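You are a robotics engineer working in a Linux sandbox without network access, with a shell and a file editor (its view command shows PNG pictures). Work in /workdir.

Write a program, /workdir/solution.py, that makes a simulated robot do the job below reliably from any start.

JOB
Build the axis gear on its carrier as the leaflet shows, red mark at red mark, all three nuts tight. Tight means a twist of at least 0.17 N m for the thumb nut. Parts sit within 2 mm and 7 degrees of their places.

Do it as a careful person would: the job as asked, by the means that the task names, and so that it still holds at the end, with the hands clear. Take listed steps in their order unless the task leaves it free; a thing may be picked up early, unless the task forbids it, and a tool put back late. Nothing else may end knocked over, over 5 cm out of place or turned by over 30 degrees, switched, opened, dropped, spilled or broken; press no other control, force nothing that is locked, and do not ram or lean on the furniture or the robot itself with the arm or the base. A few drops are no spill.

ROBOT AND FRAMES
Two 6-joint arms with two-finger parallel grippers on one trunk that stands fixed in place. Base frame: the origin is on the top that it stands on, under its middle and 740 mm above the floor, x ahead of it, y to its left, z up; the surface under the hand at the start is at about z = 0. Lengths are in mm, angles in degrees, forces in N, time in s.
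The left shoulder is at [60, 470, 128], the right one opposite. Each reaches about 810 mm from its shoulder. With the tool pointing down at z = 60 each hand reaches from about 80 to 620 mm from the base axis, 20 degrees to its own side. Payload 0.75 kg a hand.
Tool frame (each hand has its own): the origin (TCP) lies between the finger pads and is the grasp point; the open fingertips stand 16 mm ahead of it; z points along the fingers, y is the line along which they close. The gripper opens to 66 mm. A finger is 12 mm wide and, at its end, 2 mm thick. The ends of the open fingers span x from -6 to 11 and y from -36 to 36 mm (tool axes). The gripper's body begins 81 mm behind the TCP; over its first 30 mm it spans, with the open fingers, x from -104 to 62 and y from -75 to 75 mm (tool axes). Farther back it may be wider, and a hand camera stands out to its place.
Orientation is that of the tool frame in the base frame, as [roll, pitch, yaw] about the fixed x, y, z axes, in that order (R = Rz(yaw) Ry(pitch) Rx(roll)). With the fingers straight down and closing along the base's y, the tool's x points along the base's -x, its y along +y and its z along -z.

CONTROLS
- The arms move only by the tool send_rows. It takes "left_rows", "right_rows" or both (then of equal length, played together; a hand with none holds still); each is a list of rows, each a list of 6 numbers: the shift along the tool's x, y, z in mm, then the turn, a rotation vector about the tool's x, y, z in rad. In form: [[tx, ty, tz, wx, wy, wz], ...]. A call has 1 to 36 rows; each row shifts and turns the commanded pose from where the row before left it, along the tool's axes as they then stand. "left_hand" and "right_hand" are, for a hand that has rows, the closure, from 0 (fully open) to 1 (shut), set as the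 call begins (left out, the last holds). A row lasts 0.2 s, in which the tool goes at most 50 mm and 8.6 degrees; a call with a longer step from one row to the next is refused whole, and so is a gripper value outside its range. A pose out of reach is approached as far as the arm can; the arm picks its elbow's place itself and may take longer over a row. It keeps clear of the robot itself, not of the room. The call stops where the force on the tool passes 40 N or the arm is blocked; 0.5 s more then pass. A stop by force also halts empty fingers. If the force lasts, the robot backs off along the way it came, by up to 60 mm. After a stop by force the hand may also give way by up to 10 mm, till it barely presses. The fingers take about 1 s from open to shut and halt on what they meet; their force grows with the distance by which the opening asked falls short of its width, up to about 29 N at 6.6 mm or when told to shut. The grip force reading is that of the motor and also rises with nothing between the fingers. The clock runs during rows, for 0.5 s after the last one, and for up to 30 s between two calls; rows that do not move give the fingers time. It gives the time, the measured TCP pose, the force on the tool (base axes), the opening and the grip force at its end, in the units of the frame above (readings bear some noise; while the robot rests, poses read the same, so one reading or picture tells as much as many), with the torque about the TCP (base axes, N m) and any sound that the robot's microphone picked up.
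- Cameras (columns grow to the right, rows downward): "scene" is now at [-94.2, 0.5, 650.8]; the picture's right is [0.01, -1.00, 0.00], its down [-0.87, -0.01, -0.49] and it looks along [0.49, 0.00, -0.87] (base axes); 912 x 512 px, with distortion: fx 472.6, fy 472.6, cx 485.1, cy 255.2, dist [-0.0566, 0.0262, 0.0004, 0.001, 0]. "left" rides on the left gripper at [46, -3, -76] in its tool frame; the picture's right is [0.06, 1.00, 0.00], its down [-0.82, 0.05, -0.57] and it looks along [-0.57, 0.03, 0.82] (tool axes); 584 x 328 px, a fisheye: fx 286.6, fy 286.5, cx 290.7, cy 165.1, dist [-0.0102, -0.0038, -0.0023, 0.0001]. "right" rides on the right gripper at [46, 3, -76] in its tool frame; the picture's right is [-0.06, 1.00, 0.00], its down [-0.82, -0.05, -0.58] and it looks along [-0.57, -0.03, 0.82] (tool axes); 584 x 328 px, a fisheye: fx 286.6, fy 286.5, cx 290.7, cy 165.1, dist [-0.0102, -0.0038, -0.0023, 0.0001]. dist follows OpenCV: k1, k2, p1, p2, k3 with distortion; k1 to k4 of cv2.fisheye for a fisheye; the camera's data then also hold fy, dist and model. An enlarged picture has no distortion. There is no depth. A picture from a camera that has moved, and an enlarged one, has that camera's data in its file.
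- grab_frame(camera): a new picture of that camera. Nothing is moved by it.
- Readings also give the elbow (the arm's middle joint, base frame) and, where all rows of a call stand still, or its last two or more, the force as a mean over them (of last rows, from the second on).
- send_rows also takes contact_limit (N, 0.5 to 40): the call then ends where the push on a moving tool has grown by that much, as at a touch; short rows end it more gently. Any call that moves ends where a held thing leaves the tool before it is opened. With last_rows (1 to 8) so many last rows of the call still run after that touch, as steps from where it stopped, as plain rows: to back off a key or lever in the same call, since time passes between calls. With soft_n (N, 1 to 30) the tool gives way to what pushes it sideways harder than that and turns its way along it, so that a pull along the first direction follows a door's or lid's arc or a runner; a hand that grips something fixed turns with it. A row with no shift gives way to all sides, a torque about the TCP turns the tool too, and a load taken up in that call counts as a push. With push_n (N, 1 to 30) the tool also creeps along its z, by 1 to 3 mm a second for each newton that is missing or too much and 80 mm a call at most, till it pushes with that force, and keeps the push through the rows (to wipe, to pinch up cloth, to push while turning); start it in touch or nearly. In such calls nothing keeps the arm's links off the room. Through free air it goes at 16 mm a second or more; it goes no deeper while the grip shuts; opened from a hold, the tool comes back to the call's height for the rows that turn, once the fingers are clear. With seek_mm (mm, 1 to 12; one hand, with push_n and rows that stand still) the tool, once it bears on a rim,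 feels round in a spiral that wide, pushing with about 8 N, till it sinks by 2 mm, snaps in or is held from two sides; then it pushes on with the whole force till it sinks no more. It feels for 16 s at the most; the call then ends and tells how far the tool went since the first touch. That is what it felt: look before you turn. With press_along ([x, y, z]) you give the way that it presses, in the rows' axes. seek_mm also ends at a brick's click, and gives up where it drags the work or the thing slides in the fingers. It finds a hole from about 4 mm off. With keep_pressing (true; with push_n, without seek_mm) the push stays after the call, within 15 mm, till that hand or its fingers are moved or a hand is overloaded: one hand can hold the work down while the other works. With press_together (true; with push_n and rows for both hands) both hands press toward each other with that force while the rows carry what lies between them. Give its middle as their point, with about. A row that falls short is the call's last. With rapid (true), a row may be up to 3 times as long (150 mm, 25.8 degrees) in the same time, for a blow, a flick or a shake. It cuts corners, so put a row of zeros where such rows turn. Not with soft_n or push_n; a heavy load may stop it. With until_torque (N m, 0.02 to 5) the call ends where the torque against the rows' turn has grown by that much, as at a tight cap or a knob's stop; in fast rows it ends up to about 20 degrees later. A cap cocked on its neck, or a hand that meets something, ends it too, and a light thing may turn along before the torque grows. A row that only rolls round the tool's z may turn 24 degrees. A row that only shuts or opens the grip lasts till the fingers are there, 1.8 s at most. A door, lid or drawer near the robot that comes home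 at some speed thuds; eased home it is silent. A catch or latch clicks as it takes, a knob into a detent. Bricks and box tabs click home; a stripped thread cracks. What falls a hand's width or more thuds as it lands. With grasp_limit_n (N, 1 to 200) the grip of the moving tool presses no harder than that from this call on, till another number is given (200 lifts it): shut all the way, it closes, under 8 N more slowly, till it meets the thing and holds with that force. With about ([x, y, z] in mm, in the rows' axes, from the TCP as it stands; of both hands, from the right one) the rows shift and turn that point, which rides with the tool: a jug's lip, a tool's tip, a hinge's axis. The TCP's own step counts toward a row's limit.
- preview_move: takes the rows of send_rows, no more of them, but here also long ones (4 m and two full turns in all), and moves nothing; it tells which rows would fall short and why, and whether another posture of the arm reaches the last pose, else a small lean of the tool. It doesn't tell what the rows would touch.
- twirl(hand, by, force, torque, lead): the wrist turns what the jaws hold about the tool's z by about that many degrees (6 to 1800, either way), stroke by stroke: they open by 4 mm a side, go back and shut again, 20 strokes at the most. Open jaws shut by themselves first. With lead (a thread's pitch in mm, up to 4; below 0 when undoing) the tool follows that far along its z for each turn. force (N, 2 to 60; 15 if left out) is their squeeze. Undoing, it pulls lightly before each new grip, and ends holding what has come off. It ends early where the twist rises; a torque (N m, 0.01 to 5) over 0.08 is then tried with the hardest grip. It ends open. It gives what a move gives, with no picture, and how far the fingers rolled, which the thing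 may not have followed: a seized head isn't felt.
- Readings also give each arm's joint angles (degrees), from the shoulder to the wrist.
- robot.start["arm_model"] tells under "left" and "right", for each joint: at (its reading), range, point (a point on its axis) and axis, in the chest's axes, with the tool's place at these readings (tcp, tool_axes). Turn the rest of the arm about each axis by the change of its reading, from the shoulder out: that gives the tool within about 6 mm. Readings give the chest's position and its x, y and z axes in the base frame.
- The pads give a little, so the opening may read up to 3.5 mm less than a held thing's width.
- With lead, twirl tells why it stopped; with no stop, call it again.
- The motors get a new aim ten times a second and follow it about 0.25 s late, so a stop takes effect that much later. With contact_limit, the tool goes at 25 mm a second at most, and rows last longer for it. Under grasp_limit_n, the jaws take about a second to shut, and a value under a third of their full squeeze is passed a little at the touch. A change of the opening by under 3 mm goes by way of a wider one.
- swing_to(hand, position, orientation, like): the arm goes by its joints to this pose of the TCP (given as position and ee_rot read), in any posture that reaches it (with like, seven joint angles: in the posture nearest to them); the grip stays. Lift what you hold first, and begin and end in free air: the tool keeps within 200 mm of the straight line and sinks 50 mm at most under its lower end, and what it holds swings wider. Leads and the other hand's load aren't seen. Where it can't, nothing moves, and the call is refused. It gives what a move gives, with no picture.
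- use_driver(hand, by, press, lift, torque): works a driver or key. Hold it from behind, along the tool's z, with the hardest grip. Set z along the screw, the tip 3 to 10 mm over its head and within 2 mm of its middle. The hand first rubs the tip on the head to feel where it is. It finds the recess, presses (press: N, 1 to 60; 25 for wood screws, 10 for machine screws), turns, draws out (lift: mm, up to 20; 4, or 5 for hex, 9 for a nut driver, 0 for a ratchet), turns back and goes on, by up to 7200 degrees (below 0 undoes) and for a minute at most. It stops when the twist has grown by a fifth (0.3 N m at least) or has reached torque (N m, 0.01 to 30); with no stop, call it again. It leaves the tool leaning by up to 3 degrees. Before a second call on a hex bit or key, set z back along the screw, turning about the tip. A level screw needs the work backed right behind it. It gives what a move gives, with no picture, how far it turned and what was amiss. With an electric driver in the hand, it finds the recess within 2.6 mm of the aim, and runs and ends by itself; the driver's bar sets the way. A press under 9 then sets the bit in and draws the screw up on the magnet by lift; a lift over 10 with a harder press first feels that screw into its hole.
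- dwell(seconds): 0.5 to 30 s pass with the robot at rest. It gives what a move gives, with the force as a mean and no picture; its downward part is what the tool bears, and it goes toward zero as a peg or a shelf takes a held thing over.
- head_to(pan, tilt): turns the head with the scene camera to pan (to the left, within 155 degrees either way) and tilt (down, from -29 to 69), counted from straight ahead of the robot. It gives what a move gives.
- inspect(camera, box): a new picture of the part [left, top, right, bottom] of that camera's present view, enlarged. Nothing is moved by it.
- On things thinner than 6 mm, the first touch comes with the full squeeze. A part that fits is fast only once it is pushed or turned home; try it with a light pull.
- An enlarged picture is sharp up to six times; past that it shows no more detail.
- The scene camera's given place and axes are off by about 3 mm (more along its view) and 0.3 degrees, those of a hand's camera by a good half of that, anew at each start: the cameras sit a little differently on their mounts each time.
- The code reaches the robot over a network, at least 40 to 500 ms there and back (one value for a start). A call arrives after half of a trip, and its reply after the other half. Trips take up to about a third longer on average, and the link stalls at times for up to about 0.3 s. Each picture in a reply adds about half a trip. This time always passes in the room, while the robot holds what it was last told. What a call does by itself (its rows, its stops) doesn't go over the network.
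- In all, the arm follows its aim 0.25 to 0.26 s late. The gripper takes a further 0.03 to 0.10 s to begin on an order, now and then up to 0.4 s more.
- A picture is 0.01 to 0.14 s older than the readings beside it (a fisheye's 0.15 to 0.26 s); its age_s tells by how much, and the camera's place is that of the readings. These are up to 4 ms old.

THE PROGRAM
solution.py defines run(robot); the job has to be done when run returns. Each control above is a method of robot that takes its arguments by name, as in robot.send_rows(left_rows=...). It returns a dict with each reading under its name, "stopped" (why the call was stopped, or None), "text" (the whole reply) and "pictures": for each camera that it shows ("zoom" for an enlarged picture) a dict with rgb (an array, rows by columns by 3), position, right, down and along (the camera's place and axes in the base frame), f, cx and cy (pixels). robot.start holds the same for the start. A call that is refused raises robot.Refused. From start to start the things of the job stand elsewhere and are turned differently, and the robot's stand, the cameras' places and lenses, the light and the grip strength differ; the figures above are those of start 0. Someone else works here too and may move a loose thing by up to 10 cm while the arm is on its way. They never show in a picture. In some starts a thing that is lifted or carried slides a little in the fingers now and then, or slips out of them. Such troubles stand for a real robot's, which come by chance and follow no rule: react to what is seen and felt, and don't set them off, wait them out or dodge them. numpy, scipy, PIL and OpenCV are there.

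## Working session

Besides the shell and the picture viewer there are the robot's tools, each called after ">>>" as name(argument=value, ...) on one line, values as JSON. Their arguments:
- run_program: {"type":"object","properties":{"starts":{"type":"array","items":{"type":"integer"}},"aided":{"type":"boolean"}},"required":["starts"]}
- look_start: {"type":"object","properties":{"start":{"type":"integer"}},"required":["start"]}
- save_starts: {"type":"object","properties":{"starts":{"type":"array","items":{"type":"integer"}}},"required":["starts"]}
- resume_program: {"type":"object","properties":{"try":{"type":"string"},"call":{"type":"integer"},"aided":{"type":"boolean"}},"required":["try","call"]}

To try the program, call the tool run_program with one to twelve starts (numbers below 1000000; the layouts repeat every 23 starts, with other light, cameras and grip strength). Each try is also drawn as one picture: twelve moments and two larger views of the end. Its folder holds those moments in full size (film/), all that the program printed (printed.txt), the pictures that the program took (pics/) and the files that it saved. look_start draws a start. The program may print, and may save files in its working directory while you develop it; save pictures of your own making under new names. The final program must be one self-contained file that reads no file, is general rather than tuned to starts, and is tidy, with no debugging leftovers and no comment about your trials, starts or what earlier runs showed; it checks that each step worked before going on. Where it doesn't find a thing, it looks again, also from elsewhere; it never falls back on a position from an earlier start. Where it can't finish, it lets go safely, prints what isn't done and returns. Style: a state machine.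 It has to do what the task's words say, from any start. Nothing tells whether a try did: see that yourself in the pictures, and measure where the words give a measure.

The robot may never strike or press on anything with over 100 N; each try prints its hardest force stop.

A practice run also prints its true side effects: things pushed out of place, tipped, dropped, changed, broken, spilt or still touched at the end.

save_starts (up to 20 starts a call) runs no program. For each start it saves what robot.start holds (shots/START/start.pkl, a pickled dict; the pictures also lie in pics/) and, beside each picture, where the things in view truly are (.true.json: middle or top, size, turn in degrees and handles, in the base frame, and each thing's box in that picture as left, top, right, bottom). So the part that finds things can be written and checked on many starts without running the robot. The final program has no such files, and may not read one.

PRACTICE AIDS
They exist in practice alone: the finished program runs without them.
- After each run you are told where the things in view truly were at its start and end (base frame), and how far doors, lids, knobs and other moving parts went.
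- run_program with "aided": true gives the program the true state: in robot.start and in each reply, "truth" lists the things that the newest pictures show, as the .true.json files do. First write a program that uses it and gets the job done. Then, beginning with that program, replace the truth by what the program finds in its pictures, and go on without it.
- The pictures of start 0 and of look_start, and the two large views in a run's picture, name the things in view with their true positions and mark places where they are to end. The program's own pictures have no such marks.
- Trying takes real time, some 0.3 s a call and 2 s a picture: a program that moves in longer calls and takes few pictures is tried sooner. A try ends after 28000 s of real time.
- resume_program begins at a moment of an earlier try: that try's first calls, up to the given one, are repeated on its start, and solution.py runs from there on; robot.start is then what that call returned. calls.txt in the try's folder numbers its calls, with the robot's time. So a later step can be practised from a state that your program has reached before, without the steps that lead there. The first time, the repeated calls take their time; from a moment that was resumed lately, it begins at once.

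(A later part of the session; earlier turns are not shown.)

```bash
cd /workdir; cat src/f_arm.py
```

```text
# ---------------------------------------------------------------- arms

UPPER_ARM, FOREARM, HAND_LENGTH = float(np.hypot(300, 60)), 300.0, 200.0
KINK = bearing([300, 60])
JOINT_RANGE = np.array([[-170, -98, 24, -60, 15, -166], [170, 66, 170, 60, 120, 166]], float)
JAW = 66.0
DOWNWARD = np.diag([-1.0, 1.0, -1.0])
STILL = [0.0] * 6
PIVOT = np.array([4.0, 0.0, 0.0])
RUN_UP = np.array([0.85, 1.0, 1.0, -1.3, 1.2, 1.6])
SAG = np.array([[0, 0, 0], [0.03, -0.9, 0], [-0.75, 0.35, 0], [0, 0, 0.2], [0.2, -0.4, 0], [0, 0, 0]])
DRAG = np.array([0.22, 0.35, 0.48, 0.15, 0.2, 0.3])
DOUBT = 1.5


# Cross-sections of a finger: z, x from and to, and y from and to (outward from its pad).
FINGER = np.array([[15.5, -0.5, 9.7, 0, 2], [0, -5.5, 12, 0, 8], [-20, -13, 17, 1.5, 17], [-43, -22, 23, 4, 24],
                   [-55, -26, 28, 6, 27], [-72, -26, 28, 6, 27]])


def finger_section(z, side, opening, margin=0.0):
    """Corners, in the tool frame, of a finger's cross-section."""
    x0, x1, y0, y1 = (np.interp(-z, -FINGER[:, 0], FINGER[:, k]) + margin * (-1) ** k for k in (1, 2, 3, 4))
    return np.array([[x, side * (opening / 2 + y), z] for x, y in ((x0, y0), (x1, y0), (x1, y1), (x0, y1))])


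def tool_pose(place, yaw=0.0, lean=0.0):
    """Fingers down, the camera looking along yaw; lean swings the fingertips that way."""
    return frame(place, turn([0, 0, yaw]) @ turn([0, -lean, 0]) @ DOWNWARD)


def raised(T, height):
    return frame(T[:3, 3] + UP * height, T[:3, :3])


def lag(q, way):
    """How far the command must lie beyond joints q that arrive briskly from the given side."""
    reach = UPPER_ARM * np.sin(np.radians(q[1] + KINK)) + FOREARM * np.sin(np.radians(q[1] + q[2]))
    return SAG @ [1, reach / 500, q[3] / 30] + DRAG * way


class Arm:
    """One arm. Joint vectors are in the motors' readings; poses are true ones unless called read.

    Mishaps are the poses for which the arm was bound when something went wrong in the present step.
    """
    ERROR_SPREAD = np.array([0.7, 0.7, 0.7, 3, 3, 3, 6, 6, 4, 2, 2, 2, 0.25, 0.25, 0.25])

    def __init__(self, robot, side):
        self.robot, self.side = robot, side
        self.sign = 1 if side == 'right' else -1
        self.shoulder = SHOULDERS[side]
        self.errors = np.zeros(15)
        self.sightings, self.mishaps, self.off_centre = [], [], 0.0
        self.take(robot.start)
        self.bound = self.read
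        self.lens = robot.start['pictures'][side]
        self.mount = inv(self.read) @ View(self.lens).T
        self.closure, self.wall, self.habit = 0.0, np.inf, np.zeros(6)
        self.forget()
        self.lose_track()

    # kinematics

    def forward(self, q):
        s = self.sign
        base = turn([0, 0, s * q[0]])
        fore = base @ turn([0, q[1] + q[2], 0])
        hand = fore @ turn([0, 0, s * q[3]]) @ turn([0, q[4], 0]) @ turn([0, 0, s * q[5]])
        elbow = self.shoulder + base @ turn([0, q[1] + KINK, 0])[:, 2] * UPPER_ARM
        return frame(elbow + fore[:, 2] * FOREARM + hand[:, 2] * HAND_LENGTH, hand)

    def backward(self, T):
        """Joints of the elbow-up posture at T, or None."""
        wrist = T[:3, 3] - HAND_LENGTH * T[:3, 2] - self.shoulder
        cosine = (wrist @ wrist - UPPER_ARM ** 2 - FOREARM ** 2) / (2 * UPPER_ARM * FOREARM)
        if abs(cosine) > 1:
            return None
        bend = np.arccos(cosine)
        upper = bearing([wrist[2], norm(wrist[:2])]) - bearing([UPPER_ARM + FOREARM * cosine, FOREARM * np.sin(bend)])
        q = [bearing(wrist), upper - KINK, np.degrees(bend) + KINK]
        hand = (turn([0, 0, q[0]]) @ turn([0, q[1] + q[2], 0])).T @ T[:3, :3]
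        q += [bearing(hand[:, 2]), np.degrees(np.arccos(hand[2, 2])), bearing([-hand[2, 0], hand[2, 1]])]
        return np.array(q) * [self.sign, 1, 1, self.sign, 1, self.sign]

    def pose_at(self, q):
        return frame(self.errors[6:9]) @ self.forward(q + self.errors[:6]) @ frame([0, self.off_centre, 0])

    def camera_at(self, q, errors=None):
        errors = self.errors if errors is None else errors
        return nudge(frame(errors[6:9]) @ self.forward(q + errors[:6]) @ self.mount, errors[9:])

    def joints_for(self, T, roll=None):
        """Joints that bring the tool to T (or to its place and axis, with this roll); None if out of range."""
        q = self.backward(frame(-self.errors[6:9]) @ T @ frame([0, -self.off_centre, 0]))
        if q is None:
            return None
        q -= self.errors[:6]
        q[5] = wrap(q[5]) if roll is None else roll
        return q if self.allows(q) else None

    def allows(self, q):
        """Whether the joints are in range and the elbow keeps off the wall at this arm's side."""
        elbow = abs(self.shoulder[1]) - UPPER_ARM * np.sin(np.radians(q[1] + KINK)) * np.sin(np.radians(q[0]))
        return elbow < self.wall - 55 and ((q >= JOINT_RANGE[0]) & (q <= JOINT_RANGE[1])).all()

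    @property
    def pose(self):
        return self.pose_at(self.q)

    # readings

    def take(self, reply):
        """Takes over the readings of a reply. The joint angles are refined by the tool's pose, which is read more finely."""
        side = self.side
        self.reply, self.width = reply, reply[side + '_grip_width']
        self.push, self.twist = reply[side + '_contact_force'][2], reply[side + '_torque'][2]
        axes = Rotation.from_euler('xyz', reply[side + '_ee_rot'], degrees=True).as_matrix()
        self.read = frame(reply[side + '_position'], axes)
        q = np.delete(reply[side + '_joint angles'], 2)
        T = self.forward(q)
        J = np.stack([step_between(T, self.forward(q + d)) / 0.01 for d in np.eye(6) * 0.01], 1)
        self.q = q + np.linalg.solve(J.T @ J + np.eye(6), J.T @ step_between(T, self.read))

    def look(self, place, radius):
        """A picture of the hand camera once the arm is at rest, enlarged to a ball of that radius."""
        self.take(self.robot.dwell(seconds=0.5))
        lens = View(self.lens)
        lens.T = self.camera_at(self.q)
        view = View(self.robot.inspect(camera=self.side, box=lens.box(place, radius))['pictures']['zoom'])
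        view.q, view.offset = self.q, inv(self.forward(self.q) @ self.mount) @ view.T
        view.T = self.camera_at(view.q) @ view.offset
        for side in (-1, 1):
            for levels in ((16.5, 0), (0, -20), (-20, -43), (-43, -55, -62)):
                view.cover(carry(self.pose, np.vstack([finger_section(z, side, self.width, 0.8) for z in levels])))
        return view

    def calibrate(self, view, seen, base):
        """Improves the arm's errors by a view that shows the base, whose pose is known, at the pose seen."""
        self.sightings.append((view.q, view.offset @ inv(view.T) @ seen))

        def misfit(errors):
            steps = [step_between(base, self.camera_at(q, errors) @ T) for q, T in self.sightings[-24:]]
            return np.r_[np.ravel(steps / np.array([0.5, 0.5, 0.7, 0.2, 0.2, 0.2])), errors / self.ERROR_SPREAD]
        self.errors = least_squares(misfit, self.errors, loss='soft_l1', f_scale=2.0, max_nfev=12).x

    # moves

    def solve(self, T, roll=None):
        q = self.joints_for(T, roll)
        if q is None:
            raise Trouble('a pose is out of reach')
        return q

    def line(self, start, goal, stride):
        """Joint vectors along the straight line from one to another, with a shorter first and last step."""
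        A, B = self.pose_at(start), self.pose_at(goal)
        swing = max(norm(step_between(A, B)[3:]), np.abs(goal - start)[[0, 5]].max())
        steps = max(norm(B[:3, 3] - A[:3, 3]) / stride, swing / min(stride / 2.5, 18))
        shares = np.r_[0.5, np.ones(int(steps)), 0.5] if steps > 0.6 else np.ones(1)
        path = []
        for k in np.cumsum(shares)[:-1] / shares.sum():
            z = unit(A[:3, 2] * (1 - k) + B[:3, 2] * k)
            y = unit(np.cross(z, [1, 0, 0]))
            T = frame(A[:3, 3] * (1 - k) + B[:3, 3] * k, np.c_[np.cross(y, z), y, z])
            between = start * (1 - k) + goal * k
            q = self.joints_for(T, between[5])
            path.append(between if q is None else q)
        return path + [goal]

    def path(self, poses, stride, start=None):
        """Joint vectors through the poses in straight lines, with a pause at each corner."""
        path = [self.aim if start is None else start]
        for q in map(self.solve, poses):
            if np.abs(q - path[-1]).max() > 0.01:
                path += path[1:][-1:] + self.line(path[-1], q, stride)
        return path[1:] or path

    def swoop(self, goal, rise, stride, beyond=0.0):
        """A path from rise above the goal down through it, on which each joint always arrives from the same side."""
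        heights = np.linspace(rise, -beyond, max(3, int((rise + beyond) / stride) + 1) + 1)
        down, bottom = np.array([self.solve(raised(goal, height)) for height in heights]), self.solve(goal)
        idle = np.abs(bottom - down[0]) < 0.6
        down[:, idle] = bottom[idle]
        here = self.pose_at(self.aim)
        short = goal[2, 3] + rise - here[2, 3]
        up = self.path([raised(here, short)], 25.0) if short > 3 else []
        return up + [down[0] - idle * RUN_UP * k for k in (1, 1, 0.67, 0.33)] + list(down)

    @property
    def roll(self):
        """The wrist's aim, counted clockwise from above."""
        return self.sign * self.aim[5]

    def orbit(self, places, rolls):
        """A path on which the upright hand has the middle of its pads at these places, with these rolls."""
        rolled = [self.solve(tool_pose(place), self.sign * roll) for place, roll in zip(places, rolls)]
        return [self.solve(frame(place, self.pose_at(q)[:3, :3]) @ frame(-PIVOT), q[5]) for place, q in zip(places, rolled)]

    def stroke(self, roll, sink):
        """A path that rolls the hand about its pads up to that roll, sinking meanwhile."""
        shares = np.linspace(0, 1, int(abs(roll - self.roll) / 23) + 2)[1:]
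        start = carry(self.pose_at(self.aim), PIVOT)
        return self.orbit(start - np.outer(shares, UP * sink), self.roll + shares * (roll - self.roll))

    def hop(self, place, roll):
        """A path that rolls the hand back through the air; its pads always come down on the place in the same way."""
        shares = np.linspace(0, 1, max(4, int(abs(roll + 92 - self.roll) / 23) + 1) + 1)[1:]
        start, back = carry(self.pose_at(self.aim), PIVOT), np.array([3, 2, 1, 0])
        rising = start + np.outer(np.minimum(1, shares * len(shares) / 3.5), place + UP * 12 - start)
        return self.orbit([*rising, *(place + np.outer(back, UP * 3.3))],
                          [*(self.roll + shares * (roll + 92 - self.roll)), *(roll + 23 * back)])

    def rows(self, path, dragging):
        """Rows that lead the joints along the path, each commanded ahead by its lag."""
        rows = []
        for q in path:
            self.way = np.where(np.abs(q - self.aim) > 0.04, np.sign(q - self.aim), self.way) * dragging
            self.aim = q
            goal = self.forward(q + lag(q, self.way) + self.trim)
            step = step_between(self.command, goal)
            for left in range(int(max(norm(step[:3]) / 120, norm(step[3:]) / 24)) + 1, 0, -1):
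                step = step_between(self.command, goal) / left
                rows.append([*map(float, step[:3]), *map(float, np.radians(step[3:]))])
                self.command = nudge(self.command, step)
        return rows

    def open_to(self, opening):
        """Sets the opening that the next call begins with."""
        self.closure = float(np.clip(1 - opening / JAW, 0, 1))

    def play(self, rows, **options):
        """Plays the rows. Tells whether nothing stopped them."""
        for first in range(0, len(rows), 36):
            orders = {self.side + '_rows': rows[first:first + 36], self.side + '_hand': self.closure}
            self.take(self.robot.send_rows(**orders, **options))
            if self.reply['stopped'] or 'out of reach' in self.reply['text']:
                self.lose_track()
                return False
        return True

    def follow(self, path, dragging=True, **options):
        self.parked = False
        rows = self.rows(path, dragging)
        long = any(norm(np.array(row[:3])) > 49 or norm(np.array(row[3:])) > 0.147 for row in rows)
        return self.play(rows, rapid=bool(long), **options)

    def go(self, path, dragging=True):
        if not self.follow(path, dragging):
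            raise Trouble(f'the {self.side} arm fell short: {self.reply["stopped"] or "out of reach"}')

    def grip(self, opening):
        self.open_to(opening)
        self.play([STILL])

    def lose_track(self):
        """Guesses the command from where the arm stands, after a call that left it unknown."""
        self.way, self.on_track, self.parked = np.zeros(6), False, False
        self.aim = np.clip(self.q, JOINT_RANGE[0] + 1, JOINT_RANGE[1] - 1)
        self.command = self.forward(self.q + lag(self.q, self.way) + self.trim)

    def regain_track(self):
        """Makes the command known again by naming a pose outright. The hand must be in free air."""
        T = self.forward(self.aim + lag(self.aim, self.way) + self.trim)
        angles = Rotation.from_matrix(T[:3, :3]).as_euler('xyz', degrees=True)
        self.take(self.robot.swing_to(hand=self.side, position=T[:3, 3].tolist(), orientation=angles.tolist(),
                                      like=np.insert(self.aim, 2, 0).tolist()))
        self.command, self.on_track = T, True

    def miss(self, point):
        """How far a point of the tool has come to rest from its aim."""
        return carry(self.pose, point) - carry(self.pose_at(self.aim), point)

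    def forget(self, doubt=DOUBT):
        """Drops the trim, which holds for one place only; doubt is how far the next miss counts against its scatter."""
        self.trim, self.doubt = self.habit, doubt

    def mend(self):
        """Takes what the joints fell short of their aim into the next command, and a share of it into all later ones."""
        short, gain = self.aim - self.q, self.doubt / (self.doubt + 1)
        if self.doubt == DOUBT:
            self.habit = self.habit + 0.3 * np.clip(short, -1, 1)
        self.trim, self.doubt = self.trim + gain * short, gain + 0.15
```

```bash
cd /workdir; cat src/g_plan.py; awk 'length>125 {print FILENAME": "FNR": "length}' src/*.py
```

```text
# ---------------------------------------------------------------- grips and ways

TIP = FINGER[0, 0]
PAD = np.array([4.5, 0, TIP - 5])
CRUISE = 64.0
BRUSHING = 40.0
TURRET_GUARD, LOAD_GUARD = 129.0, 133.0
PALM = np.vstack([level(grid(28, 73, 15) + [-2, 0], -69), level(grid(10, 22, 12) + [52, 0], -65),
                  level(grid(35, 45, 18) + [-69, 0], -81), level(resample(rectangle(90, 76) + [-15, 0], 20)[0], -105)]
                 + [level(circle(55, count=16), z) for z in (-150, -200, -240)])


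@functools.lru_cache(None)
def hand_points(opening):
    """Points on the outside of the hand, in the tool frame."""
    sections = [finger_section(z, side, opening) for z in (TIP, 10, 4, -3, -10, -18, -27, -36, -46, -57) for side in (-1, 1)]
    return np.vstack([PALM] + sections + [level(resample(section[:, :2], 7, 4)[0], section[0, 2]) for section in sections])


def clearance(points, posts, far=30.0):
    """The least distance of the points from the posts."""
    low, high = points.min(0) - far, points.max(0) + far
    posts = posts[((posts[:, :2] + posts[:, 2:3] > low[:2]) & (posts[:, :2] - posts[:, 2:3] < high[:2])).all(1)
                  & (posts[:, 3] > low[2])]
    points = points[points[:, 2] < posts[:, 3].max(initial=-far) + far]
    beside = norm(points[:, None, :2] - posts[:, :2]) - posts[:, 2]
    above = points[:, 2:] - posts[:, 3]
    return np.where((beside > 0) & (above > 0), np.hypot(beside, above), np.maximum(beside, above)).min(initial=far)


class Grip:
    """A way to hold a part: the tool's pose T in the part's frame, with the fingertips depth below its top.

    Where the fingers would be in the way at the seat, the part is let go that much early. The tool comes down on the
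    first pose of way_in; unturned is what is left undone when the grip rights a fallen part.
    """

    def __init__(self, kind, width, opening, depth, point=MIDDLE, yaw=0, lean=0, pad=4.5, early=0, weakness=0):
        self.width, self.opening, self.lean, self.depth = width, opening, lean, depth
        self.early, self.weakness = early, weakness
        T = tool_pose(MIDDLE, yaw, lean)
        tips = carry(T, finger_section(TIP, 1, 0))[:, 2].min()
        self.T = frame(np.r_[(point - carry(T, [pad, 0, TIP - depth / 2]))[:2], kind.height - depth - tips], T[:3, :3])
        self.way_in, self.unturned = [self.T], np.eye(4)


class FlippingGrip(Grip):
    """A grip on the overturned cover, with the pads at the point and the fingertips leaning toward the bearing ahead.

    The hand cannot turn the cover all the way: it turns it by the angle and lets go at the height, where it topples the
    rest. Where the cover barely fits between the fingers, they slide in by way of the shifts.
    """

    def __init__(self, kind, width, point, ahead, lean, angle, height, shifts=()):
        super().__init__(kind, width, JAW, kind.height - point[2] + 7, lean=lean)
        self.T = tool_pose(point, ahead + 180 * (lean < 0), lean) @ frame(-PAD)
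        self.way_in = [frame(shift) @ self.T for shift in (*shifts, MIDDLE)]
        tilted = frame(UP * height - heading(ahead) * 18, turn(heading(ahead + 90) * angle)) @ frame(-UP * 18)
        self.unturned = kind.pose @ tilted


def rod_grips(kind, width, depth, along):
    """Grips for a lying rod: steep ones that can stand it up, and others that only move it."""
    return ([Grip(kind, width, width + 13, depth, heading(0) * along, 180 * (lean > 0), lean) for lean in STEEP_LEANS]
            + [Grip(kind, width, width + 8, depth - 2, heading(0) * x, yaw, lean)
               for x in {0, along * 1.8} for yaw in (0, 180) for lean in LEANS[:7]]
            + [Grip(kind, kind.part.height, kind.part.height + 10, depth - 1, MIDDLE, yaw, lean)
               for yaw in (90, 270) for lean in LEANS[:7]])


LEANS = (0, -10, 10, -20, 20, -30, 30, -40, 40)
STEEP_LEANS = (-25, -33, -41, 42, 50)
GRIPS = {
    RING: [Grip(RING, 26.1, 36, 19, heading(a) * 54.4, a + side, lean, early=10)
           for a in range(5, 360, 10) for side in (-90, 90) for lean in LEANS[:3]]
    + [Grip(RING, 5, 14, 10, heading(a) * 65, a + side, lean, weakness=30)
       for a in range(0, 360, 30) for side in (-90, 90) for lean in LEANS[:5]],
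    SLEEVE: [Grip(SLEEVE, 13.9, 25, 14, lean=lean, pad=4) for lean in LEANS],
    PIN: [Grip(PIN, 11.9, 23, 15, lean=lean, pad=4) for lean in LEANS],
    COVER: [Grip(COVER, 22, 34, 12, yaw=yaw, lean=lean) for yaw in range(0, 120, 20) for lean in LEANS],
    NUT: [Grip(NUT, 21.8, 33, 10, lean=lean, pad=4) for lean in LEANS],
    **{cam: [Grip(cam, 25.6, 37, 7.5, yaw=yaw, lean=lean) for yaw in range(0, 360, 30) for lean in LEANS]
       for cam in (GOLD_CAM, BLACK_CAM)},
    **{disc: [Grip(disc, 31, 42, 7.5, heading(0) * 14, yaw, lean) for yaw in (0, 180) for lean in LEANS[:7]]
       + [Grip(disc, 9, 18, 7.5, heading(30) * 24.2, 30, lean, weakness=12) for lean in LEANS]
       for disc in (BLUE_DISC, RED_DISC)},
    LYING_SLEEVE: rod_grips(LYING_SLEEVE, 13.9, 12, 6),
    LYING_PIN: rod_grips(LYING_PIN, 11.9, 10.5, 9),
    LYING_NUT: rod_grips(LYING_NUT, 21.8, 18, 8),
    SLANTING_NUT: rod_grips(SLANTING_NUT, 21.8, 19, 7.5),
    **{cam: rod_grips(cam, 25.6, 20, 2.5) for cam in LYING_CAMS},
    INVERTED_COVER: [FlippingGrip(INVERTED_COVER, 63.6, [9, 0, 17.5], 90 * y, lean, 110, 38, ([-5, -17 * y, 0], [0, -17 * y, 0]))
                     for y in (-1, 1) for lean in LEANS[:7] + STEEP_LEANS[2:]],
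    LEANING_COVER: [FlippingGrip(LEANING_COVER, 22, [12.5, 0, 10], 180, lean, 88, 19) for lean in STEEP_LEANS[1:]],
    INVERTED_NUT: [Grip(INVERTED_NUT, 13.9, 30, 13, lean=lean) for lean in STEEP_LEANS + LEANS[:3]]}

# Heights over the base of a part's underside: where it first meets something, and where it is let go.
ENTRY = {RING: BOSS_Z + 1.3, GOLD_CAM: SHAFT_Z, BLACK_CAM: SHAFT_Z, BLUE_DISC: BOSS_Z + 10, RED_DISC: BOSS_Z + 20,
         SLEEVE: STUD_Z, PIN: BOSS_Z + 20, COVER: STUD_Z, NUT: STUD_Z}
LET_GO = {RING: SEAT_Z, GOLD_CAM: 59, BLACK_CAM: 59, BLUE_DISC: BOSS_Z, RED_DISC: BOSS_Z + 10,
          SLEEVE: BOSS_Z + 5, PIN: SEAT_Z + 6, COVER: COVER_Z, NUT: STUD_Z - 4}


def turns(kind):
    """The turns about its axis that leave a part the same."""
    return [frame(yaw=a) for a in np.arange(0, 360, 360 if kind is RING else kind.period or 15)]


def awkwardness(arm, T, opening, posts, top, wanted):
    """What speaks against bringing the tool down to T from the height top: infinite if it cannot be done."""
    if abs(T[2, 1]) > 0.2 or T[2, 2] > -0.3:
        return np.inf
    q, above = arm.joints_for(T), arm.joints_for(raised(T, max(top - T[2, 3], 40)))
    if q is None or above is None or abs(q[5]) > 158:
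        return np.inf
    room, palm = clearance(carry(T, hand_points(opening)), posts), carry(T, PALM)[:, 2].min() - 4
    turret = norm(arm.forward(q)[:2, 3] - arm.shoulder[:2]) - TURRET_GUARD
    if room < -3 or palm < 1 or turret < 0:
        return np.inf
    pole = norm(np.linspace(arm.shoulder, carry(T, -HAND_LENGTH * UP), 30)[:, :2]).min()
    cramp = 16 * max(0, 1 - min(room, palm) / wanted) ** 2 + BRUSHING * (room < 1)
    cramp += (max(0, 100 - pole) / 8) ** 2 + (max(0, 12 - turret) / 3) ** 2
    strikes = sum(norm(P[:2, 3] - T[:2, 3]) < 20 and norm(step_between(P, T)[3:]) < 22 for P in arm.mishaps)
    return cramp + 10 * strikes ** 2 + (max(0, 55 - above[2]) / 15) ** 2 + (q[3] / 25) ** 2 + (q[5] / 200) ** 2


class Plan:
    """One carry of a part: by which arm and grip, with which turn of it, and to which pose.

    A relay ends on the table, where the part is then the thing rest.
    """

    def __init__(self, arm, part, grip, taking, goal, cost, rest=None):
        self.arm, self.part, self.grip, self.taking = arm, part, grip, taking
        self.goal, self.cost, self.rest = goal, cost, rest


def cheapest(plans):
    return min((plan for plan in plans if plan and plan.cost < np.inf), key=lambda plan: plan.cost, default=None)


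def best_pose(arm, grip, poses, opening, posts, top, wanted):
    """The least awkward of the part's poses for that grip, with its cost."""
    return min(((awkwardness(arm, T @ grip.T, opening, posts, top, wanted), T) for T in poses), key=lambda option: option[0])


def pickups(room, arms, part):
    """Every arm and grip that can take the part, with the cost and the turn, the cheapest first."""
    posts, found = room.posts(part), []
    poses = [part.T @ turned for turned in turns(part.kind)]
    for arm in arms:
        for grip in GRIPS[part.kind]:
            cost, T = best_pose(arm, grip, poses, grip.opening, posts, part.place[2] + 70, 8)
            if cost < np.inf:
                found.append((cost + grip.weakness + (grip.lean / 20) ** 2, arm, grip, inv(part.T) @ T))
    return sorted(found, key=lambda way: way[0])


def plan_fitting(room, part, seat, ways):
    """The best carry of the part straight to its seat, or None."""
    kind, posts, plans = part.kind, room.posts(part), []
    poses = [raised(seat, LET_GO[kind] - seat[2, 3]) @ turned for turned in turns(kind)]
    for cost, arm, grip, taking in ways:
        if not (kind is NUT and grip.lean):
            early = [raised(T, grip.early) for T in poses]
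            more, T = best_pose(arm, grip, early, grip.width + 5, posts, 105 + grip.T[2, 3], 5)
            reach = norm(seat[:2, 3] - arm.shoulder[:2])
            more += (grip.lean / 15) ** 2 + (reach / 400) ** 2 + (kind is NUT) * (max(0, reach - 530) / 8) ** 2
            plans.append(Plan(arm, part, grip, taking, raised(T, seat[2, 3] - T[2, 3]), cost + more))
    return cheapest(plans)


def plan_relay(room, arms, part, seat, ways, state):
    """The best carry of the part to a free spot, where it rests in that state and the work can go on; or None."""
    kind, posts = part.kind, room.posts(part)
    fitter = min(arms, key=lambda arm: norm(seat[:3, 3] - arm.shoulder))
    places = level(grid(150, 330, 20) + [270, 0])
    free = np.array([(norm(posts[:, :2] - place[:2]) - posts[:, 2]).min() for place in places]) - state.radius
    plans = []
    for cost, arm, grip, taking in ways[:6]:
        rightings = [state.pose @ turned @ inv(kind.pose) @ grip.unturned for turned in turns(kind.part)]
        reach = np.array([norm(places - other.shoulder) for other in (arm, fitter)])
        strain = ((np.maximum(reach - 430, 0) / 60) ** 2 + (np.maximum(280 - reach, 0) / 12) ** 2).sum(0)
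        merit = strain + (np.maximum(45 - free, 0) / 12) ** 2 + np.where(free < 12, np.inf, 0)
        for _ in range(8 if kind in FALLEN else 3):
            k = merit.argmin()
            outward = bearing(places[k] - arm.shoulder)
            for yaw in range(0, 360 if state is RING else int(state.period), 45) or [0]:
                rest = Thing(state, frame(places[k], yaw=outward + yaw))
                poses = [rest.T @ turned for turned in (turns(kind) if state is kind else rightings)]
                more, T = best_pose(arm, grip, poses, grip.opening, posts, 70, 8)
                more += merit[k] + (state in FALLEN) * (wrap(yaw) / 40) ** 2
                T = raised(T, max(0, 2 - carry(T @ grip.T, hand_points(grip.opening))[:, 2].min()))
                plans.append(Plan(arm, part, grip, taking, T, cost + more, rest))
            merit[norm(places - places[k]) < 50] = np.inf
    done = []
    for plan in sorted((plan for plan in plans if plan.cost < np.inf), key=lambda plan: plan.cost)[:20]:
        with room.moved(part, plan.rest):
            onward = plan_carry(room, arms, plan.rest, seat, detour=state is not kind)
        if onward:
            plan.cost += 4 + onward.cost
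            done.append(plan)
        if len(done) == (1 if state in FALLEN else 3):
            break
    return cheapest(done)


def plan_carry(room, arms, part, seat, detour=True):
    """The best next carry of the part, or None. A detour only brings it to a handier place."""
    kind, ways = part.kind, pickups(room, arms, part)
    if kind in FALLEN:
        plan = plan_relay(room, arms, part, seat, [way for way in ways if way[2].lean in STEEP_LEANS], kind.righted)
    else:
        plan = plan_fitting(room, part, seat, ways)
    if detour and (plan is None or plan.cost > (45 if kind in FALLEN else 14)):
        return cheapest([plan, plan_relay(room, arms, part, seat, ways, kind)])
    return plan


def reachable_height(arm, T, height):
    """T raised to that height, or as near to it as the arm reaches."""
    for rise in np.arange(height - T[2, 3], 0, -10):
        if arm.joints_for(raised(T, rise)) is not None:
            return raised(T, rise)
    return T


def clear_of_pole(T):
    """T, brought forward if it is near the pole of the robot's head."""
    return frame([max(0, np.sqrt(max(0, 170 ** 2 - T[1, 3] ** 2)) - T[0, 3]), 0, 0]) @ T


def clear_of_turret(arm, T, load, points, posts):
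    """T, moved outward by the freest way if the points of the load would rise close by the arm's own shoulder."""
    nearest = min(carry(T, load) - arm.shoulder, key=lambda point: norm(point[:2]))
    lack = LOAD_GUARD - norm(nearest[:2])
    shifts = [heading(bearing(nearest) + a) * lack / heading(a)[0] + UP * z for z in (4, 16) for a in (0, -25, 25, -50, 50)]
    shifts = [shift for shift in shifts if lack > 5 and arm.joints_for(frame(shift) @ T) is not None]
    return frame(max(shifts, default=MIDDLE, key=lambda shift: min(
        clearance(carry(T, points) + shift * share, posts, 9.0) for share in (0.5, 0.75, 1)))) @ T


def route(arm, start, goal, points, posts):
    """Poses that lead the hand, whose outside the points are, up, across and down to the goal."""
    if norm(goal[:2, 3] - start[:2, 3]) < 8 and norm(step_between(start, goal)[3:]) < 8:
        return [goal]
    best = (2.0, None)
    hub = tool_pose([290, -170 * arm.sign, 0], 50 * arm.sign)
    floors = [max(T[2, 3], T[2, 3] + CRUISE - carry(T, points)[:, 2].min()) for T in (start, goal)]
    rises = sorted(((a, b) for a in (0, 25, 50, 90, 140) for b in (0, 25, 50, 90, 140)), key=sum)
    for vias in ([], [hub]):
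        for rise in rises:
            first, last = (reachable_height(arm, T, floor + more) for T, floor, more in zip((start, goal), floors, rise))
            poses = [first, clear_of_pole(first), *(raised(T, max(floors) + max(rise)) for T in vias), clear_of_pole(last), last]
            poses = [T for T in poses if arm.joints_for(T) is not None]
            corners, room = [arm.joints_for(T) for T in poses], 14.0
            for q in (q for a, b in zip(corners, corners[1:]) for q in arm.line(a, b, 25.0)):
                room = min(room, clearance(carry(arm.pose_at(q), points), posts, 14.0) * arm.allows(q))
                if room < best[0] + 1:
                    break
            else:
                best = room, poses + [goal]
                if room >= 13:
                    return best[1]
    if best[1] is None:
        raise Trouble('no free way leads there')
    return best[1]


def free_rise(T, points, posts, least):
    """How far above T the hand is free to sway."""
    low = posts[posts[:, 3] < 150]
    return next(rise for rise in np.arange(least, least + 300, 4) if clearance(carry(raised(T, rise), points), low, 9.0) > 8)
src/b_shapes.py: 114: 126
src/c_parts.py: 204: 131
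src/d_pictures.py: 127: 126
src/d_pictures.py: 140: 127
src/d_pictures.py: 199: 126
src/e_room.py: 19: 126
src/e_room.py: 196: 129
src/e_room.py: 226: 127
src/e_room.py: 264: 128
src/e_room.py: 272: 126
src/e_room.py: 322: 126
src/g_plan.py: 92: 129
src/g_plan.py: 254: 129
src/h_job.py: 162: 127
src/h_job.py: 197: 127
src/h_job.py: 206: 126
src/h_job.py: 214: 131
src/h_job.py: 440: 130
```

```bash
cd /workdir; cp solution.py dev/final_b.py; tail -5 solution.py; grep -c "x_dev\|pickle\|open(" solution.py; du -sh runs; df -h /workdir | tail -1
```

```text
def run(robot):
    job = Job(robot)
    job.run(job.begin)
    undone = job.shortfalls + [kind.name for kind, _ in job.steps]
    print('not done: ' + '; '.join(undone) if undone else 'done: all parts are seated and the nuts are tight')
0
10G	runs
/dev/vda        252G   12G   70G  15% /
```

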